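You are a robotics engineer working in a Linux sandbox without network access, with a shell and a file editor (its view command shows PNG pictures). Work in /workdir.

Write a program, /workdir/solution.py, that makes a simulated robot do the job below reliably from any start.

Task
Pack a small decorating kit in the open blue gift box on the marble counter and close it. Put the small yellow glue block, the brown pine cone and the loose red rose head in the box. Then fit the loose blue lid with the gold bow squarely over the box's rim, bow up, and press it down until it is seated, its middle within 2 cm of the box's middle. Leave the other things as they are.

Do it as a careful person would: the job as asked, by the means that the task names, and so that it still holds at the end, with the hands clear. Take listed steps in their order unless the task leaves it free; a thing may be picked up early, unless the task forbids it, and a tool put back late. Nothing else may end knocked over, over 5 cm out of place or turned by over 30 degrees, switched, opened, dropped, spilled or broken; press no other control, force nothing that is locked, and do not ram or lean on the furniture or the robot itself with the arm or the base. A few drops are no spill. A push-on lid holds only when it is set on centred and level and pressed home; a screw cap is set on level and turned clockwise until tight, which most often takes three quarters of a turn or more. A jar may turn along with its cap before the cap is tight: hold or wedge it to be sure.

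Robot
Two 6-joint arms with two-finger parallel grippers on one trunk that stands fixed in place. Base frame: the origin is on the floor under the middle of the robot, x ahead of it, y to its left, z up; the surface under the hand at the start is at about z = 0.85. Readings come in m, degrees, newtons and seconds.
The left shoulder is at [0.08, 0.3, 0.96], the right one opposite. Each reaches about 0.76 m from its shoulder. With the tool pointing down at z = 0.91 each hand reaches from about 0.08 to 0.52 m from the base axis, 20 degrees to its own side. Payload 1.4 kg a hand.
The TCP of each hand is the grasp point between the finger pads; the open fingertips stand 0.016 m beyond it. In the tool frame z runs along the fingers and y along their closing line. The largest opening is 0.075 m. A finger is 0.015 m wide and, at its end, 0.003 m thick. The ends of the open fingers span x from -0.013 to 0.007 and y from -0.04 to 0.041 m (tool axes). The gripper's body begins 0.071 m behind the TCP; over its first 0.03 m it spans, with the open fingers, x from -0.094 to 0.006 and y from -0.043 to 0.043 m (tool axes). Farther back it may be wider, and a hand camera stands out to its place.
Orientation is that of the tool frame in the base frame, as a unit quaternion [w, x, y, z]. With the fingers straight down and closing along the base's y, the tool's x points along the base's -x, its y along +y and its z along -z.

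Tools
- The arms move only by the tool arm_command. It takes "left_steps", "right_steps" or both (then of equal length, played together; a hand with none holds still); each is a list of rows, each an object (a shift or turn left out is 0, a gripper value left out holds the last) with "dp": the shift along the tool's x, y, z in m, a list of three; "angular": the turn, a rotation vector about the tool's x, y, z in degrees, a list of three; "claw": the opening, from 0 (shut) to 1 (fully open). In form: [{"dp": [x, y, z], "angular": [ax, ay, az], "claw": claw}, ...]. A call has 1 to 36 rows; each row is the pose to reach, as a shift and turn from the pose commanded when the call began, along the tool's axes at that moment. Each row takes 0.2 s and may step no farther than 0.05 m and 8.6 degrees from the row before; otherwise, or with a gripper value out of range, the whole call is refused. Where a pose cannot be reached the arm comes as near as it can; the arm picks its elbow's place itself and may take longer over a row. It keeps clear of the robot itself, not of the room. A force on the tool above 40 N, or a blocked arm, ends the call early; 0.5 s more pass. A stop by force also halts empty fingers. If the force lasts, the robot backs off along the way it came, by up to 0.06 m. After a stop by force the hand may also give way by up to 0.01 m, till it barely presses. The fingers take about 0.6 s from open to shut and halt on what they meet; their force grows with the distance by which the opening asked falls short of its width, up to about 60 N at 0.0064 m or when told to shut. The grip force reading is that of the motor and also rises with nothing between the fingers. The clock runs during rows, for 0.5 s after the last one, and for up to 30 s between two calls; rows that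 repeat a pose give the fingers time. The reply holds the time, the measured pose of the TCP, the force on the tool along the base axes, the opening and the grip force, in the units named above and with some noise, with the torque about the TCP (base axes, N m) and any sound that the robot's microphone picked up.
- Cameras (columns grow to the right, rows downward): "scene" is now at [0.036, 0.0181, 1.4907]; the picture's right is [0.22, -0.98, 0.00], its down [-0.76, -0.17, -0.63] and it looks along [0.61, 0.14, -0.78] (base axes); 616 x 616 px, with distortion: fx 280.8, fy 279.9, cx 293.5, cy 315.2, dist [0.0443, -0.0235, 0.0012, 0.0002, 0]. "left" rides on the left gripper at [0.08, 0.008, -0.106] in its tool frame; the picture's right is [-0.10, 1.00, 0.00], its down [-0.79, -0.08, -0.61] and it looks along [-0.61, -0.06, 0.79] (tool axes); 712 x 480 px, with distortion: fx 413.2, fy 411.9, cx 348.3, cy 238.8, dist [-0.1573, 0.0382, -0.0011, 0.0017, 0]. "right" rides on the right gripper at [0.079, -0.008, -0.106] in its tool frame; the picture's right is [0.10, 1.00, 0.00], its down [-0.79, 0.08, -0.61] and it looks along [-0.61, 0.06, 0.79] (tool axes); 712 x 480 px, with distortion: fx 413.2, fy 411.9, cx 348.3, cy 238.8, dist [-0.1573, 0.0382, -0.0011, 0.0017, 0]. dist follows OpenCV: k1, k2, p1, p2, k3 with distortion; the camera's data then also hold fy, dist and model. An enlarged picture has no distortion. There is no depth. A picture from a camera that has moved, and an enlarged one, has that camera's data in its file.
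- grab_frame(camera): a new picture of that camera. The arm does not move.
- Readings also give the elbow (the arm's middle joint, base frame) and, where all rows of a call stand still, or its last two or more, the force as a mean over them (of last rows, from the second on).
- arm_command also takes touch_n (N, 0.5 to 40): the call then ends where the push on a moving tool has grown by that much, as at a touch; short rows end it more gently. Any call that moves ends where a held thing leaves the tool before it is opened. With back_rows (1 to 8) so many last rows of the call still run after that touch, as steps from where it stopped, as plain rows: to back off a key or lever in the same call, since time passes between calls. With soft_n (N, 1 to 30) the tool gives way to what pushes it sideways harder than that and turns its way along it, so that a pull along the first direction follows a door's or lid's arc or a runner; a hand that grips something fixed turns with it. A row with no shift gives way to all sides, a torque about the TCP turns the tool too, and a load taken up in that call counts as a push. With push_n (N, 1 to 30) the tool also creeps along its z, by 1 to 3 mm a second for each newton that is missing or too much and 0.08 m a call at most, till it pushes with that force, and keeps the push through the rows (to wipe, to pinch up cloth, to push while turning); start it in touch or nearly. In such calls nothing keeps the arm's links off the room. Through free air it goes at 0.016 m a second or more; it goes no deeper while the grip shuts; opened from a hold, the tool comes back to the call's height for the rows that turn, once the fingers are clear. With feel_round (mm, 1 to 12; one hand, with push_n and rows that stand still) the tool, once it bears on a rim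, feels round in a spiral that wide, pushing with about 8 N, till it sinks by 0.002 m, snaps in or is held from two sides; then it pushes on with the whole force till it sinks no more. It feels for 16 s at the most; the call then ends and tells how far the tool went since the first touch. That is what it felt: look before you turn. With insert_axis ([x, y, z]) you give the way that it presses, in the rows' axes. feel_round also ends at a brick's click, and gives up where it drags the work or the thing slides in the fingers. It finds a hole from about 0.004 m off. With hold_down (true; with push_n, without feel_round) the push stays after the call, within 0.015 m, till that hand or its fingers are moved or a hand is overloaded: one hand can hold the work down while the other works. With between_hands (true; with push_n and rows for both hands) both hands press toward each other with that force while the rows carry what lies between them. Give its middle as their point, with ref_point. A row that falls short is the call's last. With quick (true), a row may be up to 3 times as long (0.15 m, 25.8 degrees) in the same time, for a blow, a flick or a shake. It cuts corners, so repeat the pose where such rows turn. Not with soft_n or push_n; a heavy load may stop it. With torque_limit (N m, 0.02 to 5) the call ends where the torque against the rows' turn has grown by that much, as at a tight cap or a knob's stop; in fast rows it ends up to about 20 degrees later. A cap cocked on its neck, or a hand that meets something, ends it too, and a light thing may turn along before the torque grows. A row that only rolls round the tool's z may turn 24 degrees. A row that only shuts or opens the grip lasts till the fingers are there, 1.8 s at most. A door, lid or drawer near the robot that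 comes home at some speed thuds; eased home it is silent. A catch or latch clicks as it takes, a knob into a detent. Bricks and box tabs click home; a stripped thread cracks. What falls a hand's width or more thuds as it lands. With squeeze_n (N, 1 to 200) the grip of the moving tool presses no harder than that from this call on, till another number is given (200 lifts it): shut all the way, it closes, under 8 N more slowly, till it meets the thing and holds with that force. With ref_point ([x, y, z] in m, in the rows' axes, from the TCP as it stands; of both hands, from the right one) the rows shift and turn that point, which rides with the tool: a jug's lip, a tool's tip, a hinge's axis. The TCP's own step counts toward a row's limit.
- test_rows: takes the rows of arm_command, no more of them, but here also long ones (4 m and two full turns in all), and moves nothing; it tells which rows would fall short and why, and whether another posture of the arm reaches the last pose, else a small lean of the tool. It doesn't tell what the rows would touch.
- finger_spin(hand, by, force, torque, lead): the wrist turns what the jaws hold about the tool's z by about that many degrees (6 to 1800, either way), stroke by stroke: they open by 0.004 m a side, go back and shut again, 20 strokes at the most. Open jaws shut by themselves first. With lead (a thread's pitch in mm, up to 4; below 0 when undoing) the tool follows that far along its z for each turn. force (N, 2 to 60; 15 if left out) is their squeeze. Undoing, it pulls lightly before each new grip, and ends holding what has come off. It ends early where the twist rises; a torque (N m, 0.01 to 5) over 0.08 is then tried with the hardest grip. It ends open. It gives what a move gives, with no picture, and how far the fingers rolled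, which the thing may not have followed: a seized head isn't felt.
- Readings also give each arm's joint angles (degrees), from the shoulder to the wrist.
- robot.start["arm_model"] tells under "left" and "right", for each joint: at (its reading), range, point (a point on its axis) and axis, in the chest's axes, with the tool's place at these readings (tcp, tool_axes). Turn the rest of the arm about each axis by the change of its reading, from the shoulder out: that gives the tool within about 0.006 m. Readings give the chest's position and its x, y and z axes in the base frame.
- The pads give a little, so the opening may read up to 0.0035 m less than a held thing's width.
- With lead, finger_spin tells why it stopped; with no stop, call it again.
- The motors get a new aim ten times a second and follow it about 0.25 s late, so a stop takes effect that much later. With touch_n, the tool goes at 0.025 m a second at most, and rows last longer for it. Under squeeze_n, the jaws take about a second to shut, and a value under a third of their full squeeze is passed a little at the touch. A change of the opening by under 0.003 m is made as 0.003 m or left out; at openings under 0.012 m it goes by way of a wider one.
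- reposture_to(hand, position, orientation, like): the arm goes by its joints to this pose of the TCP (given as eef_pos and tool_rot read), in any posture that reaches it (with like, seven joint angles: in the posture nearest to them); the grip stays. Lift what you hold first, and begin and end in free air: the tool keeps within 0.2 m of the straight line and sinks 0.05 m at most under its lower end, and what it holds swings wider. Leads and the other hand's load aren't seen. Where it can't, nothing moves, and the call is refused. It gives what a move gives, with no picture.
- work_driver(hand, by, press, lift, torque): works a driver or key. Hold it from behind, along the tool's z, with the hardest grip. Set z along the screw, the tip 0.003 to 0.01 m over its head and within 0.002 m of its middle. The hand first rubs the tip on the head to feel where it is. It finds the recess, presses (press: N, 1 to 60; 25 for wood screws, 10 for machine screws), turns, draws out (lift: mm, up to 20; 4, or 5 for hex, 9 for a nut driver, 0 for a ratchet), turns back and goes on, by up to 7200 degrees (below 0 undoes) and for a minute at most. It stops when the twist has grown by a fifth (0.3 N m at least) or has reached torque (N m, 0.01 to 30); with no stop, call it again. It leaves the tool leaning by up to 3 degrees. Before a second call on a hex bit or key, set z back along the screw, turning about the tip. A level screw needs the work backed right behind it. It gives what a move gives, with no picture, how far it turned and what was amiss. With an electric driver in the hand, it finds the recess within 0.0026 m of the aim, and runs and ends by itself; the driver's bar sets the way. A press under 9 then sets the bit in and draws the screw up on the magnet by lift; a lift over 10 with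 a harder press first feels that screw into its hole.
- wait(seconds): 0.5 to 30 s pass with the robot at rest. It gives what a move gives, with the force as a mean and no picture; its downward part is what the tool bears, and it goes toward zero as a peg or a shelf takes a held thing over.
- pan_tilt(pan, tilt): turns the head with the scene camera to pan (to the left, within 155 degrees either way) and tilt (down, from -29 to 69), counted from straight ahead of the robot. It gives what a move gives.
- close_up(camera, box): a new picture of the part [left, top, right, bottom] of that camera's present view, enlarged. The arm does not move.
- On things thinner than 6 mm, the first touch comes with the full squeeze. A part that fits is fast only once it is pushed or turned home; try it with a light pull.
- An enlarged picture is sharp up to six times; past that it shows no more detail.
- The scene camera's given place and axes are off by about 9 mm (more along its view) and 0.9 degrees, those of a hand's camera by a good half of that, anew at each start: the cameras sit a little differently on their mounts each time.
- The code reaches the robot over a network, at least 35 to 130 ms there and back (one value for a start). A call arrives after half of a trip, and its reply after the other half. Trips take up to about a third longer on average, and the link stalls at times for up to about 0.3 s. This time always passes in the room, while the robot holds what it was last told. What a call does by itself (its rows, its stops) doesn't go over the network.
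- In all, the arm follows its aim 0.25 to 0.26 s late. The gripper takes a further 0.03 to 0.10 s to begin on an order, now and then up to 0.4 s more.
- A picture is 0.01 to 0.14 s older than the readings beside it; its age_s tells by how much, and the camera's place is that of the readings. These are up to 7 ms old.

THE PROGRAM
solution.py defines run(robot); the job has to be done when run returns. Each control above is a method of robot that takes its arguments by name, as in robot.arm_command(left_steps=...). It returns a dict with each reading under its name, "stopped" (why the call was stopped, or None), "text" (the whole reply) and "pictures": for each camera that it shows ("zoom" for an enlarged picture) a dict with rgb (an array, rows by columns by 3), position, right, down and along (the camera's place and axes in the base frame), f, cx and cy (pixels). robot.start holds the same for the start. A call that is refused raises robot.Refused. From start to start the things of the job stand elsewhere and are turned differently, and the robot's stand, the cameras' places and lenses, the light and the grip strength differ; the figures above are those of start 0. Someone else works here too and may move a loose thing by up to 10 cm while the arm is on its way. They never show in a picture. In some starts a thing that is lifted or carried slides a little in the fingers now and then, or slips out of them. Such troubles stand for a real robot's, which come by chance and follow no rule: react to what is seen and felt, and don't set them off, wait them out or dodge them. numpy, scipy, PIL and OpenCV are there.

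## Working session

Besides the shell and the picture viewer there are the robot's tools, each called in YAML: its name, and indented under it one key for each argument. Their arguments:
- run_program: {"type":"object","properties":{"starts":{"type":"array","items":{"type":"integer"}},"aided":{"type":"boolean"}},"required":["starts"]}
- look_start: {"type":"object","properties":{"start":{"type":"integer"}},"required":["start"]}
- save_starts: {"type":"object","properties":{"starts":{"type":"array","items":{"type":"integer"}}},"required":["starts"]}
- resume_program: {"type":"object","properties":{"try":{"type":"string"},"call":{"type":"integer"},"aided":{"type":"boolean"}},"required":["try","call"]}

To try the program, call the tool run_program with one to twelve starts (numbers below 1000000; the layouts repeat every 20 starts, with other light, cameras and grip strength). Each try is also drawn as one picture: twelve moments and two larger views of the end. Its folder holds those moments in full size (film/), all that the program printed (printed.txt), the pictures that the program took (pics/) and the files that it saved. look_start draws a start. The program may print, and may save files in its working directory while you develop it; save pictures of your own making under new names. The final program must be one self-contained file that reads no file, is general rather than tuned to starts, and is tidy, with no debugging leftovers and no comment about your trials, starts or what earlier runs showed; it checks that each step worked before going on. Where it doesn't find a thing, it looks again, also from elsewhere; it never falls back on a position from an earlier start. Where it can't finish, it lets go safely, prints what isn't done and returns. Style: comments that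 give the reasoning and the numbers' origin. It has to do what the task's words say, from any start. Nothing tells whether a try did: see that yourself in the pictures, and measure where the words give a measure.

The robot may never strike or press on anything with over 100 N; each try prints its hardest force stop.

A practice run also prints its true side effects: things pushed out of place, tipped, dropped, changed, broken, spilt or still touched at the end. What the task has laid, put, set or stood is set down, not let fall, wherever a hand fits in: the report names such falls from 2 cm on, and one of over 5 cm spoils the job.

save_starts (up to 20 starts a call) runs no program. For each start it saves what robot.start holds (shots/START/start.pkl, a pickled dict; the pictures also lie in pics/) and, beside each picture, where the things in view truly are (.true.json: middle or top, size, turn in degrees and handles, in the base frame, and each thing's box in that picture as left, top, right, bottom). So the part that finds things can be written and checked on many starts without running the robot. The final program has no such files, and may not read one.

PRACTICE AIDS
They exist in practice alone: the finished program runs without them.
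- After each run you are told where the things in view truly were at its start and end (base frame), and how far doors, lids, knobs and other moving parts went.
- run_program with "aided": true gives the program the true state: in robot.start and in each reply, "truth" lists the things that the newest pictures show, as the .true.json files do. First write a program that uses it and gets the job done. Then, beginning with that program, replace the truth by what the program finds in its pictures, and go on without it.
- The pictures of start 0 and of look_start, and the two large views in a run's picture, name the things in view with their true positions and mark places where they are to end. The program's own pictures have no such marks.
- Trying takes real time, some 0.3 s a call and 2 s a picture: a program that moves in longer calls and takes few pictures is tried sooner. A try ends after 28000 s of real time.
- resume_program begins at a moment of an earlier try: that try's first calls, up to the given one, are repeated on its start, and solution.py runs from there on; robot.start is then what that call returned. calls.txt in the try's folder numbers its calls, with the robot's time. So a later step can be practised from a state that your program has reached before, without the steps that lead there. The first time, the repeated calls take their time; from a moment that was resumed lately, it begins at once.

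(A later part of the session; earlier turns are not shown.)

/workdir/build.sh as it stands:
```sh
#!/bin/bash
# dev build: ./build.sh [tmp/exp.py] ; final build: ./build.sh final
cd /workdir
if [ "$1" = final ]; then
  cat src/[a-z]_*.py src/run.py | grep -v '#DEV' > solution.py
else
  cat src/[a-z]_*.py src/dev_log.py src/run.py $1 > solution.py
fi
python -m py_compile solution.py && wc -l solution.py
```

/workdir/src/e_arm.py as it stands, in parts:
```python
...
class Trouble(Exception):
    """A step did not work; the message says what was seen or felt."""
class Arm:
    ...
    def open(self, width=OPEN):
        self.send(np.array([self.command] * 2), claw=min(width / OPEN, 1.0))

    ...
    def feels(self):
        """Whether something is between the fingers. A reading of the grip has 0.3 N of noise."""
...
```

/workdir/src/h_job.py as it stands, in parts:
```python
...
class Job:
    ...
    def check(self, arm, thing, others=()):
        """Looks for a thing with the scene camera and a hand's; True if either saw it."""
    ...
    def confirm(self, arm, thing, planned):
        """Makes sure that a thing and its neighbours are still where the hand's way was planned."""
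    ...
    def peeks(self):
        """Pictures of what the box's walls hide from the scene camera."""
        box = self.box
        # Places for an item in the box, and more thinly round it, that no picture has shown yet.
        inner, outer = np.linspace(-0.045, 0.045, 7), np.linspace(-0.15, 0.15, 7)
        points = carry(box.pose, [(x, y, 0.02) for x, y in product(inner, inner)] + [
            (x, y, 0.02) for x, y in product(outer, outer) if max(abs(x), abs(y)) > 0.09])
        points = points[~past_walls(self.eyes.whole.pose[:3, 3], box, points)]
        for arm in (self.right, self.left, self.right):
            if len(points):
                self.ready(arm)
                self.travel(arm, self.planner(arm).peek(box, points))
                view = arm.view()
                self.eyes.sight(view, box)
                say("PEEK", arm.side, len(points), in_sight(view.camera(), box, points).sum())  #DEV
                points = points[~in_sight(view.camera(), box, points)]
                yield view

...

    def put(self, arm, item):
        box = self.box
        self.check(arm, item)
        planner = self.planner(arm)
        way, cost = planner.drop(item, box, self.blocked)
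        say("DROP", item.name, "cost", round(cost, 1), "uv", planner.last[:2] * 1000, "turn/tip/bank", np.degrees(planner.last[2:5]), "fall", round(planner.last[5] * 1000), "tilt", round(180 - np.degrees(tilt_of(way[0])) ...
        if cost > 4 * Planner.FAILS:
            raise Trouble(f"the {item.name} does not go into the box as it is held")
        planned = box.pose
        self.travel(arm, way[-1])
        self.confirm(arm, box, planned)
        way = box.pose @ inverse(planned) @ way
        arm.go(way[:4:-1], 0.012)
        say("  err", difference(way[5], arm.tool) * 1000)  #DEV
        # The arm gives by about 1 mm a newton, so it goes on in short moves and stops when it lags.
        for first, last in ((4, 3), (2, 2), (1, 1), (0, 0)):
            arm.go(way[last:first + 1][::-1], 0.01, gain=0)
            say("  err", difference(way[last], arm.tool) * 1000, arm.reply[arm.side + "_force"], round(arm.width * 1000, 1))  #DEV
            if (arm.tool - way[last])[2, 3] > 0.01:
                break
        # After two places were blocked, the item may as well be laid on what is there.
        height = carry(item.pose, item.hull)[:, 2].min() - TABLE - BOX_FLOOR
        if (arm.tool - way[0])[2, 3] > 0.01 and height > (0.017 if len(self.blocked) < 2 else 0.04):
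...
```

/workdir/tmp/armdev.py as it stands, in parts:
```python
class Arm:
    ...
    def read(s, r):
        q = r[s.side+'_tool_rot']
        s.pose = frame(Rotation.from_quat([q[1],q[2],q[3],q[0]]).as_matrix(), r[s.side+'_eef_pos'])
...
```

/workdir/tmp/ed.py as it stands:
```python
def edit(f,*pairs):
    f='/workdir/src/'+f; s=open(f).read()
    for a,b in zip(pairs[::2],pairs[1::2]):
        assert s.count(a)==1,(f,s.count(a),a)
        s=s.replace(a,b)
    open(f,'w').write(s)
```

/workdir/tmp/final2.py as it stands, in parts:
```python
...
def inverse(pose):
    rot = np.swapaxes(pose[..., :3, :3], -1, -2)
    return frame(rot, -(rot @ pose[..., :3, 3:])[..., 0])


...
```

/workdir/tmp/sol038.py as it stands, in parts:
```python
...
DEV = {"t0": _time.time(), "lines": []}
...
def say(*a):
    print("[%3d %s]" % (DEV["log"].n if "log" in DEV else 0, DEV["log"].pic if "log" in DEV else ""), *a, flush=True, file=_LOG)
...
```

```bash
cd /workdir && cat src/g_eyes.py | head -210; sed -n 60,100p src/c_things.py
```

```text
# ---------------------------------------------------------------- keeping track of the things

class Eyes:
    """Takes pictures, finds the things in them and passes what they show to the belief."""

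    def __init__(self, robot, belief, arms, things):
        self.robot, self.belief, self.arms, self.things = robot, belief, arms, things
        self.box = things[0]
        self.whole, self.marble = None, None
        # The spreads cover the error of the scene camera's mount, as the robot's description has it.
        belief.reset("head", np.r_[0.006, 0.006, 0.009, [0.6 * DEGREE] * 3])

    def head_view(self, picture):
        told = camera_pose(picture)
        view = View(picture, lambda: told @ nudged(np.eye(4), self.belief["head"]), self.marble)
        self.marble = view.marble
        return view

    def wide(self):
        self.whole = self.head_view(self.robot.grab_frame(camera="scene")["pictures"]["scene"])
        if self.marble is None:
            raise Trouble("the marble counter is not in view")
        return self.whole

    @property
    def edge(self):
        return self.whole.front_edge()

    def close(self, point, radius=0.125):
        """An enlarged scene picture of what lies round a point."""
        view, pose = self.whole, self.whole.camera()
        half = radius * view.focal[0] / norm(point - pose[:3, 3])
        size = np.array(view.cool.shape[::-1])
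        centre = np.clip(view.project(point, pose), half + 1, size - half - 1)
        box = np.int32(np.r_[centre - half, centre + half]).tolist()
        return self.head_view(self.robot.close_up(camera="scene", box=box)["pictures"]["zoom"])

    def at_box(self, thing):
        """Whether a thing is believed to be in, on or over the box."""
        return (thing is not self.box and thing.anchor is not None and self.box.anchor is not None
                and self.box.contains(thing.middle))

    def layer(self, view, thing, anywhere=False):
        """Hides what stands before a thing in a view, and gives the layer of its colour."""
        view.pose = view.camera()
        eye, pieces = view.pose[:3, 3], []
        for arm in self.arms:
            gripper, rest = arm.pieces()
            own = norm(eye - arm.tool[:3, 3]) < 0.16
            pieces += gripper if own else gripper + rest
        for other in self.things:
            if other is thing or other.anchor is None:
                continue
            walls, trimmings = other.patches(view.eye_in(other.pose))
            if anywhere:
                before = [other.hull] + trimmings
            elif other is self.box and thing.pose[2, 3] > TABLE + 0.05:
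                before = []
            elif other is self.box and self.at_box(thing):
                before = walls
            elif other.packed or norm(other.middle - eye) < norm(thing.middle - eye):
                before = [other.hull] + trimmings
            else:
                before = []
            # Packed items are much smaller than the box and the lid, and lie behind their edges.
            if not (thing.edges and other.packed and not other.edges):
                pieces += [carry(other.pose, piece) for piece in before]
        if not thing.edges and not thing.holder:       # the slats under the counter are brown too
            near = self.edge - np.array([0.005, 0.2])
            pieces += [block(near, (y, y + 0.1), [TABLE]) for y in np.arange(-0.6, 0.6, 0.1)]
        view.hidden = np.float32(cv2.dilate(view.cover(pieces), np.ones((9, 9))))
        return view.colour(thing.colour) * (1 - view.hidden)

    def match(self, view, thing, reach):
        """The best match of any way in which a thing may lie; None if it is too poor."""
        layer, matches = self.layer(view, thing), []
        ways = [(thing.shape, 0.015)] if thing.holder else product(thing.shapes, (0.015, reach))
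        for shape, width in ways:
            # The outline changes with the place, so the wide search is followed by a narrow one.
            match = Match(view, layer, shape, shape.spins(thing.pose, 10 * DEGREE), width)
            match = Match(view, layer, shape, shape.spins(match.pose, 4 * DEGREE), 0.01)
            say("  match", thing.name, type(shape).__name__, width, round(match.score, 2), round(match.seen, 2), (match.pose - thing.pose)[:2, 3] * 1000)  #DEV
            # A part of the outline is enough to bear out the belief, or to start a fit of edges.
            # A new place needs most of it, and a new way of lying a good match of nearly all.
            far = not thing.edges and norm((match.pose - thing.pose)[:2, 3]) > 0.03
            seen, share = (0.9, 0.6) if shape is not thing.shape else (0.7 if far else 0.4, 0.45)
            if match.seen > seen and match.score > share * match.seen:
                matches.append(match)
        # From some sides two ways of lying look alike, so a new one has to be clearly better.
        return max(matches, key=lambda m: m.score + 0.1 * (m.shape is thing.shape), default=None)

    def sight(self, view, thing, reach=0.11):
        """Looks for a thing within `reach` of where it should be, and learns from it if it is there."""
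        before = thing.pose
        measure = self.by_edges if thing.edges else self.by_outline
        miss, pose = measure(view, thing, reach)
        if not miss:
            return False
        if not self.belief.learn(miss, 6):
            # Too far off to be an error of the cameras: the thing has been moved, or has slid.
            say("  MOVED", thing.name, (pose[:3, 3] - before[:3, 3]) * 1000, miss())  #DEV
            resting = not thing.holder and before[2, 3] < TABLE + 0.006
            if resting:
                thing.stand(pose, height=before[2, 3])
            if not (resting and self.belief.learn(miss, 10)):
                if thing is self.box:
                    thing.stand(before, 0.01)
                    return False
                thing.free(pose if thing.edges else before, 0.01, thing.holder)
                self.belief.learn(miss)
            for item in self.things[2:]:
                if thing is self.box and item.packed:       # the box takes its contents along
                    item.stand(thing.pose @ inverse(before) @ item.pose, 0.01, TABLE + BOX_FLOOR)
        thing.sure = True
        say("  saw", thing.name, thing.pose[:3, 3] * 1000, round(np.degrees(yaw_of(thing.pose)), 1), "moved", (thing.pose - before)[:3, 3] * 1000, "miss", miss())  #DEV
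        return True

    def by_outline(self, view, item, reach):
        """The measurement that an item's outline gives, and the pose that it suggests."""
        match = self.match(view, item, reach)
        if not match:
            return None, None
        if match.shape is not item.shape:
            say("  SHAPE", type(match.shape).__name__)  #DEV
            item.shape = match.shape
            item.stand(match.pose, height=item.pose[2, 3])
        # An outline gives the middle to about 1.5 mm, less well where part of it is hidden.
        spread = 0.0015 * view.focal[0] / norm(item.middle - view.pose[:3, 3]) / match.seen**3

        def miss():
            turned = wrapped(yaw_of(item.pose) - yaw_of(match.pose), min(item.period or np.pi, np.pi))
            return np.r_[(view.project(item.middle, view.camera()) - match.pixel) / spread,
                         bool(item.period and not item.holder) * turned / (8 * DEGREE)]

        return miss, match.pose

    def by_edges(self, view, thing, reach):
        """The same from the edges of the box or the lid, if enough of them show."""
        self.layer(view, thing)
        if view.eye_in(thing.pose)[2] < thing.high + 0.03:
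            return None, None            # seen edge-on, its outline says too little
        match = None if thing.holder else self.match(view, thing, reach)
        starts = [thing.pose] + ([match.pose] if match else [])

        def worth(fit):
            """The edge points that fit. A held lid cannot be far off: its knot is 17 mm long."""
            off = norm((fit.pose - thing.pose)[:3, 3]) if thing.holder else 0
            return fit.count * (1 - (off / 0.02) ** 2)

        fit = max((Fit(view, thing, *start) for start in product(starts, (20, 8))), key=worth)
        # A fit may cling to a wrong edge, so a poor one is tried again from poses round it.
        for _ in range(2):
            if 0.2 < fit.share < 0.7:
                steps = np.diag(np.repeat([0.008, 8 * DEGREE], 3))
                fit = max([fit] + [Fit(view, thing, start)
                                   for start in nudged(fit.pose, np.r_[steps, -steps])], key=worth)
        say("  fit", thing.name, round(fit.share, 2), fit.count)  #DEV
        # Half of the edges bear out a belief. More must fit elsewhere: box and lid are much alike.
        known = thing.sure and norm((fit.pose - thing.pose)[:3, 3]) < 0.025
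        if worth(fit) < (20 if known else 50) or fit.share < (0.5 if known else 0.6):
            return None, None
        # Neighbouring edge points err alike, so they count as 0.5 px; the model itself is good
        # to 0.3 mm, 0.2 degrees and, as to the distance that its size gives, 0.3 per cent.
        floor = np.diag(np.repeat([0.0003, 0.2 * DEGREE], 3) ** 2)
        ray = 0.003 * (fit.pose - view.pose)[:3, 3]
        floor[:3, :3] += np.outer(ray, ray)
        weights, axes = np.linalg.eigh(fit.weight)
        cov = 0.25 * axes / weights.clip(1) @ axes.T + floor
        root, taken = np.linalg.inv(np.linalg.cholesky(cov)), view.pose
        # Of the turns that look alike, the one nearest to the belief is meant.
        off = yaw_of(inverse(fit.pose) @ thing.pose)
        pose = fit.pose @ frame(turn(2, off - wrapped(off, thing.period)))
        return lambda: root @ difference(taken @ inverse(view.camera()) @ thing.pose, pose), pose

    def sight_held(self, view, lid):
        """Looks at the lid with the camera of the hand that holds it; True if its edges fit.

        If not, it may have tipped about the closing line. Of the tips that the pads allow, the
        one is then taken whose outline holds most of the blue; that is good to about 5 degrees.
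        """
        if self.sight(view, lid):
            return True
        layer, tool = self.layer(view, lid, anywhere=True), lid.holder.tool
        tips = np.arange(-30, 31, 2) * DEGREE
        poses = tool @ frame(turn(1, tips)) @ inverse(tool) @ lid.pose
        best = np.argmax([np.sum(layer * view.cover([carry(pose, lid.bulk)])) for pose in poses])
        say("  tip", round(np.degrees(tips[best])))  #DEV
        if abs(tips[best]) > 5 * DEGREE:
            lid.free(poses[best], 0.003, lid.holder)
        return False

    def search(self, view, thing, at_box=True):
        """Looks for a thing all over the part of the counter within reach, and then at the box.

        If it is not found, the belief about it stays.
        """
        layer = self.layer(view, thing, anywhere=True)
        edge = self.edge
        grid = product(edge + np.arange(0.04, 0.4, 0.08), np.arange(-0.44, 0.53, 0.08))
        matches = [Match(view, layer, shape, shape.spins(standing(x, y, 0), 10 * DEGREE), 0.05)
                   for (x, y), shape in product(grid, thing.shapes)]
        if at_box and thing.edges and thing is not self.box and self.box.anchor is not None:
            matches += [Match(view, layer, thing.shape, poses, 0.05)
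                        for poses in thing.leanings(self.box.pose)]
        matches.sort(key=lambda match: -match.score)
        say("  search", thing.name, [(round(m.score, 2), (m.pose[:2, 3] * 1000).round().tolist()) for m in matches[:3]])  #DEV
        # A small thing is a blur in the whole picture, so even a poor match is worth a closer look.
        guesses = []
    width, waist, bank, lean, squeeze = 0.042, 0.017, 10 * DEGREE, 6 * DEGREE, 8.0


class LyingCone(Cone):
    """On its side, with the origin under its thickest part; the taper tips it by 12 degrees."""

    period, half, high = 2 * np.pi, (0.036, 0.022), 0.034
    hull, bulk = (carry(frame(turn(1, 102 * DEGREE), (-0.02, 0, 0.021)), points)
                  for points in (Cone.hull, Cone.bulk))
    waist, bank, lean = 0.016, 20 * DEGREE, 20 * DEGREE


class Rose(Shape):
    name, colour = "rose head", "red"
    half, high, corner = (0.02, 0.02), 0.034, 0.02      # with its sepals
    hull = rings((0.002, 0.006), (0.01, 0.013), (0.016, 0.0145), (0.025, 0.013), (0.03, 0.006))
    bulk = rings((0.003, 0.015), (0.017, 0.02), (0.034, 0.015))
    # Petals bruise, and the touch overruns the squeeze by some newtons; 1 N is ample for its weight.
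    width, waist, bank, lean, squeeze = 0.034, 0.017, 15 * DEGREE, 20 * DEGREE, 1.0
    soft = True


def along(first, last, inward, count):
    """Samples of a straight edge: rows of point, direction and way to the blue side."""
    points = first + np.linspace(0.05, 0.95, count)[:, None] * (last - first)
    return np.c_[points, np.tile(np.r_[(last - first) / norm(last - first), inward], (count, 1))]


class Box(Shape):
    name, colour, period = "gift box", "blue", np.pi / 2
    half, high, corner = (BOX_HALF, BOX_HALF), BOX_HIGH, 0.0
    hull = block((-BOX_HALF, BOX_HALF), (-BOX_HALF, BOX_HALF), (0, BOX_HIGH))

    def patches(self, eye):
        return [self.hull[self.hull @ out > 0] for out in SIDES if eye @ out > BOX_HALF], []

    def edges(self, eye):
        """The edges where the box's blue ends, seen from an eye in the box's frame.

        A far wall shows only its thin blue rim; it is marked by having no blue side.
        """
```

```bash
cd /workdir && for d in runs/038_*; do echo $d; awk '/PICK rose/{f=1} f&&/ width|felt|MISHAP|saw rose|match rose/{print} /DROP rose/{f=0}' $d/log.txt | grep -v PICK | tail -7 | cut -c1-150; done | head -90; cat src/dev_log.py | head -70
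```

```text
runs/038_start50
[ 96 sz]   saw rose head [ 486.4 -267.5  850. ] 0.0 moved [0.1 0.  0. ] miss [-0.3 -0.3  0. ]
[101 sz]   width 37.8 0.4 (0.037, 0.9)
[104 sz]   felt 0.9
[107 sz]   match rose head Rose 0.015 0.54 0.66 [ 2.6 -8.4]
[107 sz]   saw rose head [ 515.2 -268.8  976.4] -0.0 moved [-0.1 -2.8  1.3] miss [-0.9  0.2 -0. ]
[107 sz]   match rose head Rose 0.015 0.78 0.96 [ 0.8 -2.6]
[107 sz]   saw rose head [ 515.6 -270.5  976.3] -0.1 moved [ 0.5 -1.7 -0.1] miss [ 0.4 -0.1 -0. ]
runs/038_start51
[126 sz]   saw rose head [ 539.8 -193.9  850. ] 0.0 moved [-0. -0.  0.] miss [0.2 0.  0. ]
[130 sz]   width 33.3 0.8 (0.0333, 1.2)
[133 sz]   felt 1.0
[136 sz]   match rose head Rose 0.015 0.44 0.48 [2.6 0.8]
[136 sz]   saw rose head [ 540.4 -194.9  974.9] 0.1 moved [0.1 0.1 0.1] miss [0.1 0.1 0. ]
[136 sz]   match rose head Rose 0.015 0.84 0.98 [-1.  -0.3]
[136 sz]   saw rose head [ 540.1 -195.1  974.6] 0.1 moved [-0.3 -0.1 -0.4] miss [-0.   0.1 -0. ]
runs/038_start52
[162 sz]   match rose head Rose 0.11 0.72 1.0 [4.4 5.5]
[162 sz]   saw rose head [ 605.2 -214.1  850. ] 0.0 moved [0.5 0.2 0. ] miss [-0.9 -0.2  0. ]
[166 sz]   width 30.6 1.8 (0.0317, 7.2)
[169 sz]   felt 1.5
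[172 sz]   match rose head Rose 0.015 0.29 0.33 [ 4.6 -2.1]
[172 sz]   match rose head Rose 0.015 0.73 0.96 [ 7.1 -0.7]
[172 sz]   saw rose head [ 606.2 -214.   973.8] -0.0 moved [ 0.5 -1.3  1.2] miss [ 0.2 -0.2 -0. ]
runs/038_start53
[151 sz]   saw rose head [ 616.6 -224.6  850. ] 0.0 moved [0. 0. 0.] miss [ 0.2 -0.4  0. ]
[155 sz]   width 35.8 0.9 (0.0358, 0.8)
[158 sz]   felt 0.7
[161 sz]   match rose head Rose 0.015 0.39 0.45 [ 3.6 -6.4]
[161 sz]   saw rose head [ 584.7 -230.5  974.9] -0.0 moved [-0.  -0.3  0.2] miss [-0.3  0.1 -0. ]
[161 sz]   match rose head Rose 0.015 0.79 0.97 [ 3.6 -2.7]
[161 sz]   saw rose head [ 585.6 -232.8  975.8] -0.3 moved [ 0.9 -2.3  0.9] miss [ 0.5 -0.2 -0. ]
runs/038_start54
[100 sz]   saw rose head [ 588.3 -251.2  850. ] 0.0 moved [0.1 0.1 0. ] miss [-0.2 -0.3  0. ]
[104 sz]   width 34.2 2.1 (0.0353, 8.7)
[107 sz]   felt 1.9
[110 sz]   match rose head Rose 0.015 0.48 0.67 [-2.8  5.6]
[110 sz]   saw rose head [ 589.1 -250.7  974.5] -0.1 moved [-0.1  2.1 -1.1] miss [ 0.6 -0.2  0. ]
[110 sz]   match rose head Rose 0.015 0.69 0.9 [0.4 3.7]
[110 sz]   saw rose head [ 588.6 -248.8  974.9] -0.1 moved [-0.5  1.9  0.5] miss [-0.6 -0.2 -0. ]
runs/038_start55
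[ 97 sz]   match rose head Rose 0.11 0.72 1.0 [6.2 1. ]
[ 97 sz]   saw rose head [ 448.4 -256.1  850. ] 0.0 moved [-0.   0.1  0. ] miss [-0.1 -0.2  0. ]
[101 sz]   width 32.0 1.7 (0.0322, 0.4)
[104 sz]   felt 0.8
[107 sz]   match rose head Rose 0.015 0.13 0.32 [1.7 1.5]
[107 sz]   match rose head Rose 0.015 0.61 0.95 [-0.   0.7]
[107 sz]   saw rose head [ 501.2 -255.5  976.6] -0.1 moved [ 0.   0.5 -0. ] miss [-0.1 -0.   0. ]
runs/038_start56
[114 sz]   saw rose head [ 604.8 -177.1  850. ] 0.0 moved [ 0.  -0.1  0. ] miss [ 0.9 -0.2  0. ]
[118 sz]   width 34.4 2.3 (0.0358, 8.1)
[121 sz]   felt 2.5
[124 sz]   match rose head Rose 0.015 0.46 0.49 [ 5.5 -3.4]
[124 sz]   saw rose head [ 579.8 -183.5  974.4] 0.3 moved [ 0.2 -0.2  0.3] miss [-0.2  0.3 -0. ]
[124 sz]   match rose head Rose 0.015 0.79 1.0 [10.9 -0.1]
[124 sz]   saw rose head [ 581.4 -184.6  977.6] 0.2 moved [ 1.6 -1.2  3.1] miss [ 0.3 -0.6 -0. ]
runs/038_start57
[121 sz]   saw rose head [ 622.3 -241.8  850. ] 0.0 moved [0.3 0.1 0. ] miss [-1.1 -0.4  0. ]
[125 sz]   width 34.8 0.9 (0.0348, 1.0)
[128 sz]   felt 0.5
[131 sz]   match rose head Rose 0.015 0.44 0.57 [-1.9 -0.3]
[131 sz]   saw rose head [ 621.6 -239.9  971.6] -0.2 moved [-0.2 -0.2 -0.2] miss [-0.1 -0.1 -0. ]
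[131 sz]   match rose head Rose 0.015 0.73 0.95 [5.9 4.1]
[131 sz]   saw rose head [ 621.2 -237.7  972.3] 0.0 moved [-0.4  2.3  0.7] miss [-0.5 -0.   0. ]
runs/038_start58
[ 98 sz]   saw rose head [ 617.8 -295.9  850. ] 0.0 moved [0.2 0.1 0. ] miss [-0.5 -0.5  0. ]
[102 sz]   width 38.2 0.5 (0.0382, 1.0)
[105 sz]   felt 0.5
[108 sz]   match rose head Rose 0.015 0.58 0.77 [3.9 5.6]
[108 sz]   saw rose head [ 596.1 -292.   973.4] 0.2 moved [ 2.2  3.7 -0.2] miss [0.8 0.4 0. ]
[108 sz]   match rose head Rose 0.015 0.72 0.9 [4.6 2.2]
[108 sz]   saw rose head [ 596.  -290.7  974.5] 0.2 moved [-0.1  1.3  1.1] miss [-0.5 -0.4  0. ]
runs/038_start59
[110 sz]   match rose head Rose 0.11 0.64 1.0 [-0.6  2.7]
[110 sz]   saw rose head [ 585.7 -252.7  850. ] 0.0 moved [ 0.1 -0.   0. ] miss [-0.6 -0.   0. ]
[114 sz]   width 32.1 1.7 (0.0326, 5.1)
[117 sz]   felt 2.2
[120 sz]   match rose head Rose 0.015 0.12 0.16 [0.  7.6]
[120 sz]   match rose head Rose 0.015 0.46 0.79 [2.1 6.6]
[120 sz]   saw rose head [ 580.4 -249.5  974.7] 0.0 moved [0.8 3.6 0.1] miss [-1.1 -0.3  0. ]


# ---- development logger
import pickle as _pk, time as _time
DEV = {"t0": _time.time(), "lines": []}
np.set_printoptions(suppress=True, linewidth=220, precision=1)
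_LOG = open("log.txt", "a")
def say(*a):
    print("[%3d %s]" % (DEV["log"].n if "log" in DEV else 0, DEV["log"].pic if "log" in DEV else ""), *a, flush=True, file=_LOG)
class Logged:
    def __init__(self, robot):
        self.truth = {}; self._r = robot; self.Refused = robot.Refused; self.start = robot.start
        self.log = [("start", {}, self._slim(robot.start))]; self.n = 0; self.pic = ""
        DEV["log"] = self
    def _slim(self, r):
        r = dict(r); r["pictures"] = {k: {a: b for a, b in p.items() if a != "rgb"} for k, p in r.get("pictures", {}).items()}
        for t in r.get("truth", []) or []:
            if hasattr(self, "truth"): self.truth[t["name"]] = t
        return r
    def __getattr__(self, name):
        def call(**kw):
            r = getattr(self._r, name)(**kw)
            self.n += 1
            if "camera" in kw: self.pic = kw["camera"][0] + ("z" if name == "close_up" else "")
            self.log.append((name, kw, self._slim(r)))
            if name == "arm_command":
                extra = [l for l in r["text"].split("\n") if not l.startswith(("t:", "left", "right", "chest", "head"))]
                if r["stopped"] or extra: say("REPLY", r["stopped"], [e[:300] for e in extra if not e.startswith("tru")])
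            return r
        return call
    def note(self, key, value):
        self.log[-1][2].setdefault("notes", {})[key] = value
    def guard(self, job):
        work = job.work
        def guarded():
            try: work()
            finally: self.save()
        job.work = guarded
    def save(self):
        _pk.dump(self.log, open("log.pkl", "wb"))
        say("real time %.0f s" % (_time.time() - DEV["t0"]))
def true_of(name):
    t = DEV["log"].truth.get(name)
    return t and (t["centre"], t["yaw"], t["tilt"], t["foot_top_z"])
def true_rel():
    a, b = true_of("box lid"), true_of("gift box")
    return ("TRUE", (np.array(a[0]) - b[0]) * 1000 - [0, 0, 48.5], (a[1] - b[1] + 45) % 90 - 45, a[2]) if a and b else ()
def truth_of(thing, arm):
    t = true_of({"lid": "box lid"}.get(thing.name, thing.name))
    if t: say("    TRUE", thing.name, t, "est-true", (thing.middle - t[0]) * 1000)
```

```bash
cd /workdir && cp -r src old/src7 && python3 - <<'E'
exec(open('/workdir/tmp/ed.py').read())
edit('h_job.py', '''        box = self.box
        self.check(arm, item)
        planner = self.planner(arm)
''', '''        box = self.box
        if not self.check(arm, item):
            arm.feels(); say("  unseen in hand", round(arm.width * 1000, 1), round(arm.felt, 2))  #DEV
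            raise Trouble(f"the {item.name} is not seen in the hand")
        planner = self.planner(arm)
''')
E
./build.sh; cat src/run.py
```

```text
1990 solution.py


def run(robot):
    robot = Logged(robot)  #DEV
    job = Job(robot)
    DEV["log"].guard(job)  #DEV
    if not job.attempt(job.work):
        job.attempt(job.recover, True)
    job.attempt(job.park, *job.arms)
    for item in job.items:
        if not item.packed:
            print(f"Not done: the {item.name} is not in the box.")
    print("The kit is packed and the box is closed." if job.lid.packed
          else "Not done: the lid is not seated on the box.")
    robot.save()  #DEV
```

run_program:
  starts: [79,67]
  aided: true

```text
start 79: the program ran to its end; ended at 521 s after 257 calls; force stops 0; side effects: none; picture: runs/042_start79/film.png
truly, at the start (base frame, m): glue block middle [0.453, -0.252, 0.861], turned 127.0 degrees; gift box middle [0.562, -0.037, 0.898], turned 23.0 degrees; pine cone middle [0.649, -0.171, 0.878], turned -87.0 degrees; rose head middle [0.585, -0.25, 0.867], turned 25.0 degrees; box lid middle [0.498, 0.21, 0.876], turned 5.0 degrees; fern bunch middle [0.57, -0.582, 0.894], turned -90.0 degrees; fallen leaf middle [0.689, 0.057, 0.852], turned -90.0 degrees; fallen leaf middle [0.741, -0.059, 0.852], turned 60.0 degrees; fallen leaf middle [0.74, 0.035, 0.852], turned -40.0 degrees
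truly, at the end (base frame, m): gift box middle [0.573, -0.043, 0.898], turned 22.0 degrees; box lid middle [0.573, -0.042, 0.947], turned -68.0 degrees; rose petal middle [0.416, -0.613, 0.851], turned 110.0 degrees; fern bunch middle [0.57, -0.582, 0.894], turned -90.0 degrees; dye pail middle [0.529, -0.737, 0.925], turned -90.0 degrees; rose petal middle [0.672, 0.453, 0.852], turned -100.0 degrees
truly, parts that move: blue tape dispenser roll turns from 0 (shut) to 360 (open) degrees: -0 at the start, -0 to -0 on the way, -0 at the end; blue small tape dispenser roll turns from 0 (shut) to 360 (open) degrees: -0 at the start, -0 to -0 on the way, -0 at the end
Mishap: the fingers missed the pine cone.
Mishap: the rose head is not seen in the hand.
Mishap: the rose head is not seen in the hand.
The kit is packed and the box is closed.

start 67: the program ran to its end; ended at 379 s after 188 calls; force stops 0; side effects: none; picture: runs/042_start67/film.png
truly, at the start (base frame, m): glue block middle [0.426, -0.257, 0.861], turned 108.0 degrees; gift box middle [0.513, 0.001, 0.898], turned -15.0 degrees; pine cone middle [0.463, -0.16, 0.878], turned 138.0 degrees; rose head middle [0.559, -0.213, 0.867], turned -25.0 degrees; box lid middle [0.607, 0.201, 0.876], turned -98.0 degrees; rose petal middle [0.672, 0.453, 0.852], turned -100.0 degrees; fallen leaf middle [0.689, 0.057, 0.852], turned -90.0 degrees; fern bunch middle [0.57, -0.582, 0.894], turned -90.0 degrees; fallen leaf middle [0.74, 0.035, 0.852], turned -40.0 degrees
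truly, at the end (base frame, m): gift box middle [0.579, -0.053, 0.898], turned -15.0 degrees; box lid middle [0.578, -0.053, 0.947], turned 165.0 degrees; rose petal middle [0.416, -0.613, 0.851], turned 110.0 degrees; fern bunch middle [0.57, -0.582, 0.894], turned -90.0 degrees; dye pail middle [0.529, -0.737, 0.925], turned -90.0 degrees; rose petal middle [0.672, 0.453, 0.852], turned -100.0 degrees
truly, parts that move: blue tape dispenser roll turns from 0 (shut) to 360 (open) degrees: -0 at the start, -0 to -0 on the way, -0 at the end; blue small tape dispenser roll turns from 0 (shut) to 360 (open) degrees: -0 at the start, -0 to -0 on the way, -0 at the end
The kit is packed and the box is closed.
```

```bash
cd /workdir; awk '/PICK pine/{f=1} f' runs/042_start79/log.txt | grep -v "match\|saw gift\|fit gift\|saw box\|fit box\|saw glue" | awk '/LID plans/{exit} {print}' | cut -c1-190 | grep -v "  err" | head -120
```

```text
[ 54 sz] PICK pine cone Cone right cost 0.3 3.4 width 74 tilt 33
[ 58 sz]   saw pine cone [ 646.7 -178.3  850. ] -20.0 moved [0. 0. 0.] miss [-0.  0.  0.]
[ 58 sz]   saw pine cone [ 646.6 -178.   850. ] -20.0 moved [-0.1  0.2  0. ] miss [-0.6 -0.   0. ]
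[ 58 sz]     TRUE pine cone ([0.649, -0.171, 0.878], -87.0, 0, [0.85, 0.906]) est-true [-2.4 -7.   0. ]
[ 61 sz]   saw rose head [ 584.6 -254.3  850. ] 0.0 moved [ 0.1 -0.   0. ] miss [ 0.1 -0.2  0. ]
[ 62 sz]   saw pine cone [ 646.5 -178.   850. ] -20.0 moved [-0.1  0.   0. ] miss [ 0.  -0.5  0. ]
[ 62 sz]   saw pine cone [ 646.5 -177.9  850. ] -20.0 moved [0.1 0.1 0. ] miss [-0.4  0.   0. ]
[ 62 sz]     TRUE pine cone ([0.649, -0.171, 0.878], -87.0, 0, [0.85, 0.906]) est-true [-2.5 -6.9  0. ]
[ 66 sz]   width 1.0 0.0 False
[ 66 sz] MISHAP the fingers missed the pine cone
[ 70 sz]   MOVED pine cone [-52.6 -10.8   0. ] [-12.6 -26.8   0. ]
[ 70 sz]   saw pine cone [ 593.9 -188.7  850. ] -20.0 moved [-52.6 -10.8   0. ] miss [ 0. -0.  0.]
[ 70 sz] PICK pine cone Cone right cost 0.2 2.7 width 74 tilt 23
[ 73 sz]   saw rose head [ 584.8 -254.3  850. ] 0.0 moved [0. 0. 0.] miss [0. 0. 0.]
[ 73 sz]   saw rose head [ 584.8 -254.3  850. ] 0.0 moved [ 0. -0.  0.] miss [0.2 0.1 0. ]
[ 74 sz]   saw pine cone [ 594.  -188.7  850. ] -20.0 moved [0. 0. 0.] miss [0. 0. 0.]
[ 74 sz]   saw pine cone [ 592.9 -187.9  850. ] -20.0 moved [-1.   0.8  0. ] miss [-0.9 -0.1  0. ]
[ 74 sz]     TRUE pine cone ([0.596, -0.181, 0.878], -62.0, 0, [0.85, 0.906]) est-true [-3.1 -6.9  0. ]
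[ 77 sz]   saw rose head [ 584.8 -254.2  850. ] 0.0 moved [ 0. -0.  0.] miss [0. 0. 0.]
[ 77 sz]   saw rose head [ 584.7 -254.4  850. ] 0.0 moved [ 0.1 -0.1  0. ] miss [0.3 0.  0. ]
[ 78 sz]   saw pine cone [ 592.6 -187.8  850. ] -20.0 moved [-0. -0.  0.] miss [-0.1 -0.4  0. ]
[ 78 sz]   saw pine cone [ 592.6 -187.8  850. ] -20.0 moved [0. 0. 0.] miss [-0. -0.  0.]
[ 78 sz]     TRUE pine cone ([0.596, -0.181, 0.878], -62.0, 0, [0.85, 0.906]) est-true [-3.4 -6.8  0. ]
[ 81 sz]   width 38.0 8.8 False
[ 84 sz]   felt 8.9
[ 87 sz]   saw pine cone [ 563.4 -193.   974.6] -20.3 moved [0.4 0.6 1.6] miss [-0.  -0.4  0. ]
[ 87 sz]     TRUE pine cone ([0.567, -0.19, 1.0], -67.0, 5, [0.97, 1.031]) est-true [-5.7 -3.3  2.5]
[ 87 sz] DROP pine cone cost 2.4 uv [-14.1   9. ] turn/tip/bank [-5.2 -0.3  0.5] fall 0 tilt 24
[ 90 sz]     TRUE gift box ([0.562, -0.037, 0.899], 22.0, 0, [0.85, 0.947]) est-true [-4.2 -4.5 -0.7]
[ 96 sz]     TRUE pine cone ([0.547, -0.03, 0.884], -85.0, 1, [0.855, 0.913]) est-true [-3.4 -6.6  1.9]
[ 96 sz]     TRUE gift box ([0.562, -0.037, 0.899], 22.0, 0, [0.85, 0.947]) est-true [-4.2 -4.5 -0.7]
[101 sz]     TRUE pine cone ([0.548, -0.03, 0.882], -86.0, 0, [0.854, 0.91]) est-true [-4.3 -6.2  0. ]
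[106 s]   search pine cone [(0.0, [436.0, -440.0]), (0.0, [436.0, -440.0]), (0.0, [436.0, -360.0])]
[108 sz]   search pine cone [(0.0, [436.0, -440.0]), (0.0, [436.0, -440.0]), (0.0, [436.0, -360.0])]
[109 sz]   search pine cone [(0.0, [436.0, -440.0]), (0.0, [436.0, -440.0]), (0.0, [436.0, -360.0])]
[110 sz]   search pine cone [(0.0, [436.0, -440.0]), (0.0, [436.0, -440.0]), (0.0, [436.0, -360.0])]
[113 r] PEEK right 31 25
[113 r]   search pine cone [(0.0, [436.0, -440.0]), (0.0, [436.0, -440.0]), (0.0, [436.0, -360.0])]
[113 r]   saw pine cone [544.4 -34.  854. ] 22.2 moved [-13.7   7.6   0. ] miss [ 0. -0.  0.]
[118 sz]   saw rose head [ 584.9 -254.6  850. ] 0.0 moved [-0.1  0.   0. ] miss [ 0.  -0.4  0. ]
[118 sz] PICK rose head Rose right cost 0.7 6.3 width 72 tilt 18
[122 sz]   saw rose head [ 584.8 -254.6  850. ] 0.0 moved [-0.1  0.   0. ] miss [ 0.  -0.4  0. ]
[122 sz]   saw rose head [ 584.9 -254.7  850. ] 0.0 moved [ 0.1 -0.1  0. ] miss [ 0.3 -0.3  0. ]
[122 sz]     TRUE rose head ([0.585, -0.25, 0.867], 25.0, 0, [0.85, 0.885]) est-true [-0.1 -4.7  0. ]
[126 sz]   saw rose head [ 585.  -254.7  850. ] 0.0 moved [-0. -0.  0.] miss [-0.1 -0.4  0. ]
[126 sz]   saw rose head [ 585.  -254.8  850. ] 0.0 moved [ 0.  -0.1  0. ] miss [0.3 0.  0. ]
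[126 sz]     TRUE rose head ([0.585, -0.25, 0.867], 25.0, 0, [0.85, 0.885]) est-true [ 0.  -4.8  0. ]
[130 sz]   width 30.4 0.9 (0.0304, 0.9)
[133 sz]   felt 0.8
[136 sz]     TRUE rose head ([0.579, -0.25, 0.867], 31.0, 0, [0.85, 0.885]) est-true [-24.4  -9.9 126.5]
[139 sz]   unseen in hand 30.0 0.07
[139 sz] MISHAP the rose head is not seen in the hand
[145 sz] LOST rose head [ 553.6 -259.6  995.6]
[149 sz]   saw rose head [ 577.5 -253.2  850. ] -0.1 moved [22.3  6.4  0. ] miss [0. 0. 0.]
[149 sz] PICK rose head Rose right cost 0.7 6.5 width 71 tilt 15
[153 sz]   saw rose head [ 577.5 -253.2  850. ] -0.1 moved [0. 0. 0.] miss [ 0. -0.  0.]
[153 sz]   saw rose head [ 577.7 -253.4  850. ] -0.1 moved [ 0.2 -0.2  0. ] miss [0.2 0.  0. ]
[153 sz]     TRUE rose head ([0.579, -0.25, 0.867], 31.0, 0, [0.85, 0.885]) est-true [-1.3 -3.4  0. ]
[157 sz]   saw rose head [ 577.7 -253.3  850. ] -0.1 moved [-0.1 -0.   0. ] miss [-0.2 -0.3  0. ]
[157 sz]   saw rose head [ 577.9 -253.4  850. ] -0.1 moved [ 0.2 -0.1  0. ] miss [ 0.3 -0.3  0. ]
[157 sz]     TRUE rose head ([0.579, -0.25, 0.867], 31.0, 0, [0.85, 0.885]) est-true [-1.1 -3.4  0. ]
[161 sz]   width 33.3 9.2 (0.0327, 0.7)
[164 sz]   felt 0.9
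[167 sz]     TRUE rose head ([0.573, -0.247, 0.867], 29.0, 0, [0.85, 0.885]) est-true [-29.9 -13.5 126.5]
[170 sz]   unseen in hand 32.3 0.03
[170 sz] MISHAP the rose head is not seen in the hand
[176 sz] LOST rose head [ 542.9 -260.9  995.9]
[180 sz]   saw rose head [ 571.1 -251.4  850. ] -0.3 moved [26.3  9.4  0. ] miss [0. 0. 0.]
[180 sz] PICK rose head Rose right cost 0.8 6.4 width 74 tilt 16
[184 sz]   saw rose head [ 571.  -251.1  850. ] -0.3 moved [0.  0.3 0. ] miss [0.2 0.  0. ]
[184 sz]   saw rose head [ 571.3 -251.2  850. ] -0.3 moved [ 0.3 -0.1  0. ] miss [ 0.2 -0.2  0. ]
[184 sz]     TRUE rose head ([0.573, -0.247, 0.867], 29.0, 0, [0.85, 0.885]) est-true [-1.7 -4.2  0. ]
[188 sz]   saw rose head [ 571.3 -251.1  850. ] -0.3 moved [-0.  0.  0.] miss [0. 0. 0.]
[188 sz]   saw rose head [ 571.4 -251.2  850. ] -0.3 moved [ 0.1 -0.1  0. ] miss [0.3 0.  0. ]
[188 sz]     TRUE rose head ([0.573, -0.247, 0.867], 29.0, 0, [0.85, 0.885]) est-true [-1.6 -4.2  0. ]
[192 sz]   width 32.3 0.6 (0.0323, 1.3)
[195 sz]   felt 1.0
[198 sz]   saw rose head [ 542.5 -255.9  977. ] -0.2 moved [-0.3  2.   0.4] miss [-0.4 -0.2  0. ]
[198 sz]     TRUE rose head ([0.542, -0.251, 0.993], 28.0, 6, [0.973, 1.012]) est-true [-1.  -5.1  1. ]
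[198 sz] DROP rose head cost 5.4 uv [  8.4 -42. ] turn/tip/bank [81.8 -6.5 -9.1] fall 10 tilt 18
[201 sz]     TRUE gift box ([0.562, -0.037, 0.898], 22.0, 0, [0.85, 0.947]) est-true [-3.9 -4.9  0.3]
[207 sz]     TRUE rose head ([0.584, -0.074, 0.878], 119.0, 11, [0.856, 0.901]) est-true [-6.4 -2.7  0.1]
[207 sz]     TRUE gift box ([0.562, -0.037, 0.898], 22.0, 0, [0.85, 0.947]) est-true [-3.9 -4.9  0.3]
[212 sz]   saw rose head [580.4 -76.5 854. ] 90.2 moved [-0.3  1.2  0. ] miss [ 0.2 -0.1  0. ]
[212 sz]     TRUE rose head ([0.585, -0.073, 0.871], 116.0, 0, [0.854, 0.889]) est-true [-4.6 -3.5  0. ]
[215 s]   search glue block [(0.14, [693.0, 27.0]), (0.13, [691.0, 28.0]), (0.06, [710.0, 24.0])]
[216 sz]   search pine cone [(0.0, [436.0, -440.0]), (0.0, [436.0, -440.0]), (0.0, [436.0, -360.0])]
[216 sz]   search rose head [(0.0, [436.0, -440.0]), (0.0, [436.0, -360.0]), (0.0, [436.0, -280.0])]
[217 sz]   fit lid 0.86 131
[217 sz]   saw lid [494.5 205.1 850. ] -85.2 moved [-0. -0.  0.] miss [ 1.2  0.1 -0.3  0.2  0.2 -0. ]
```

```bash
cd /workdir && cp old/src7/h_job.py src/h_job.py && python3 - <<'E'
exec(open('/workdir/tmp/ed.py').read())
edit('h_job.py', '''    def put(self, arm, item):
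        box = self.box
        self.check(arm, item)
        planner = self.planner(arm)
''', '''    def check_load(self, arm, item):
        """Sees how an item lies in the hand. Fingers that keep their opening do not miss it."""
        if not (self.check(arm, item) or arm.feels()):
            raise Trouble(f"the {item.name} is no longer in the fingers")

    def put(self, arm, item):
        box = self.box
        self.check_load(arm, item)
        planner = self.planner(arm)
''', '''        self.confirm(arm, box, planned)
        way = box.pose @ inverse(planned) @ way
''', '''        self.confirm(arm, box, planned)
        say("  second check")  #DEV
        self.check_load(arm, item)
        way = box.pose @ inverse(planned) @ way
''')
edit('h_job.py', '"""Sees how an item lies in the hand. Fingers that keep their opening do not miss it."""',
 '"""Makes sure that an item is still held; a kept opening would not show its loss."""')
E
./build.sh; diff src/h_job.py old/src7/h_job.py
```

```text
1995 solution.py
198,202d197
<     def check_load(self, arm, item):
<         """Makes sure that an item is still held; a kept opening would not show its loss."""
<         if not (self.check(arm, item) or arm.feels()):
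<             raise Trouble(f"the {item.name} is no longer in the fingers")
< 
205c200
<         self.check_load(arm, item)
---
>         self.check(arm, item)
214,215d208
<         say("  second check")  #DEV
<         self.check_load(arm, item)
```

run_program:
  starts: [79,75,77,65]
  aided: true

```text
start 79: the program ran to its end; ended at 373 s after 187 calls; force stops 0; side effects: none; picture: runs/043_start79/film.png
truly, at the start (base frame, m): glue block middle [0.453, -0.252, 0.861], turned 127.0 degrees; gift box middle [0.562, -0.037, 0.898], turned 23.0 degrees; pine cone middle [0.649, -0.171, 0.878], turned -87.0 degrees; rose head middle [0.585, -0.25, 0.867], turned 25.0 degrees; box lid middle [0.498, 0.21, 0.876], turned 5.0 degrees; fern bunch middle [0.57, -0.582, 0.894], turned -90.0 degrees; fallen leaf middle [0.689, 0.057, 0.852], turned -90.0 degrees; fallen leaf middle [0.741, -0.059, 0.852], turned 60.0 degrees; fallen leaf middle [0.74, 0.035, 0.852], turned -40.0 degrees
truly, at the end (base frame, m): gift box middle [0.568, -0.041, 0.898], turned 22.0 degrees; box lid middle [0.567, -0.04, 0.947], turned -68.0 degrees; rose petal middle [0.416, -0.613, 0.851], turned 110.0 degrees; fern bunch middle [0.57, -0.582, 0.894], turned -90.0 degrees; dye pail middle [0.529, -0.737, 0.925], turned -90.0 degrees; rose petal middle [0.672, 0.453, 0.852], turned -100.0 degrees
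truly, parts that move: blue tape dispenser roll turns from 0 (shut) to 360 (open) degrees: -0 at the start, -0 to -0 on the way, -0 at the end; blue small tape dispenser roll turns from 0 (shut) to 360 (open) degrees: -0 at the start, -0 to -0 on the way, -0 at the end
The kit is packed and the box is closed.

start 75: the program ran to its end; ended at 425 s after 206 calls; force stops 0; side effects: none; picture: runs/043_start75/film.png
truly, at the start (base frame, m): glue block middle [0.475, -0.163, 0.861], turned 138.0 degrees; gift box middle [0.632, -0.056, 0.898], turned 0.0 degrees; pine cone middle [0.581, -0.2, 0.878], turned 54.0 degrees; rose head middle [0.449, -0.253, 0.867], turned -8.0 degrees; box lid middle [0.572, 0.167, 0.876], turned 129.0 degrees; fern bunch middle [0.57, -0.582, 0.894], turned -90.0 degrees; fallen leaf middle [0.689, 0.057, 0.852], turned -90.0 degrees; fallen leaf middle [0.74, 0.035, 0.852], turned -40.0 degrees
truly, at the end (base frame, m): gift box middle [0.643, -0.051, 0.898], turned 0.0 degrees; box lid middle [0.643, -0.052, 0.947], turned -179.0 degrees; rose petal middle [0.416, -0.613, 0.851], turned 110.0 degrees; fern bunch middle [0.57, -0.582, 0.894], turned -90.0 degrees; dye pail middle [0.529, -0.737, 0.925], turned -90.0 degrees; rose petal middle [0.672, 0.453, 0.852], turned -100.0 degrees; bouquet in orange paper middle [0.126, -0.862, 1.093], turned -90.0 degrees
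truly, parts that move: blue small tape dispenser roll turns from 0 (shut) to 360 (open) degrees: -0 at the start, -0 to -0 on the way, -0 at the end; blue tape dispenser roll turns from 0 (shut) to 360 (open) degrees: -0 at the start, -0 to -0 on the way, -0 at the end
The kit is packed and the box is closed.

start 77: the program ran to its end; ended at 419 s after 212 calls; force stops 0; side effects: none; picture: runs/043_start77/film.png
truly, at the start (base frame, m): glue block middle [0.504, -0.196, 0.861], turned 50.0 degrees; gift box middle [0.642, -0.047, 0.898], turned 94.0 degrees; pine cone middle [0.652, -0.165, 0.878], turned -126.0 degrees; rose head middle [0.617, -0.241, 0.867], turned 69.0 degrees; box lid middle [0.639, 0.144, 0.876], turned 166.0 degrees; fern bunch middle [0.62, -0.582, 0.894], turned -90.0 degrees; fallen leaf middle [0.739, 0.057, 0.852], turned -90.0 degrees
truly, at the end (base frame, m): gift box middle [0.654, -0.043, 0.898], turned 94.0 degrees; box lid middle [0.654, -0.044, 0.947], turned -176.0 degrees; rose petal middle [0.466, -0.613, 0.851], turned 110.0 degrees; fern bunch middle [0.62, -0.582, 0.894], turned -90.0 degrees; bouquet in orange paper middle [0.176, -0.862, 1.093], turned -90.0 degrees; dye pail middle [0.579, -0.737, 0.925], turned -90.0 degrees
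truly, parts that move: blue small tape dispenser roll turns from 0 (shut) to 360 (open) degrees: -0 at the start, -0 to -0 on the way, -0 at the end; blue tape dispenser roll turns from 0 (shut) to 360 (open) degrees: -0 at the start, -0 to -0 on the way, -0 at the end
Mishap: the lid is not seen in the hand.
The kit is packed and the box is closed.

start 65: the program ran to its end; ended at 443 s after 217 calls; force stops 0; side effects: none; picture: runs/043_start65/film.png
truly, at the start (base frame, m): glue block middle [0.372, -0.147, 0.861], turned 164.0 degrees; gift box middle [0.55, 0.035, 0.898], turned -8.0 degrees; pine cone middle [0.554, -0.168, 0.878], turned -7.0 degrees; rose head middle [0.465, -0.1, 0.867], turned 134.0 degrees; box lid middle [0.469, 0.336, 0.876], turned 87.0 degrees; fern bunch middle [0.52, -0.532, 0.894], turned -90.0 degrees; rose petal middle [0.622, 0.503, 0.852], turned -100.0 degrees; fallen leaf middle [0.691, -0.009, 0.852], turned 60.0 degrees
truly, at the end (base frame, m): gift box middle [0.559, 0.013, 0.898], turned -8.0 degrees; box lid middle [0.559, 0.012, 0.947], turned -8.0 degrees; rose petal middle [0.366, -0.563, 0.851], turned 110.0 degrees; fern bunch middle [0.52, -0.532, 0.894], turned -90.0 degrees; dye pail middle [0.479, -0.687, 0.925], turned -90.0 degrees; rose petal middle [0.622, 0.503, 0.852], turned -100.0 degrees
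truly, parts that move: blue small tape dispenser roll turns from 0 (shut) to 360 (open) degrees: -0 at the start, -0 to -0 on the way, -0 at the end; blue tape dispenser roll turns from 0 (shut) to 360 (open) degrees: -0 at the start, -0 to -0 on the way, -0 at the end
Mishap: the right arm stopped in row 11 (right hand): the held thing left the tool.
The kit is packed and the box is closed.
```

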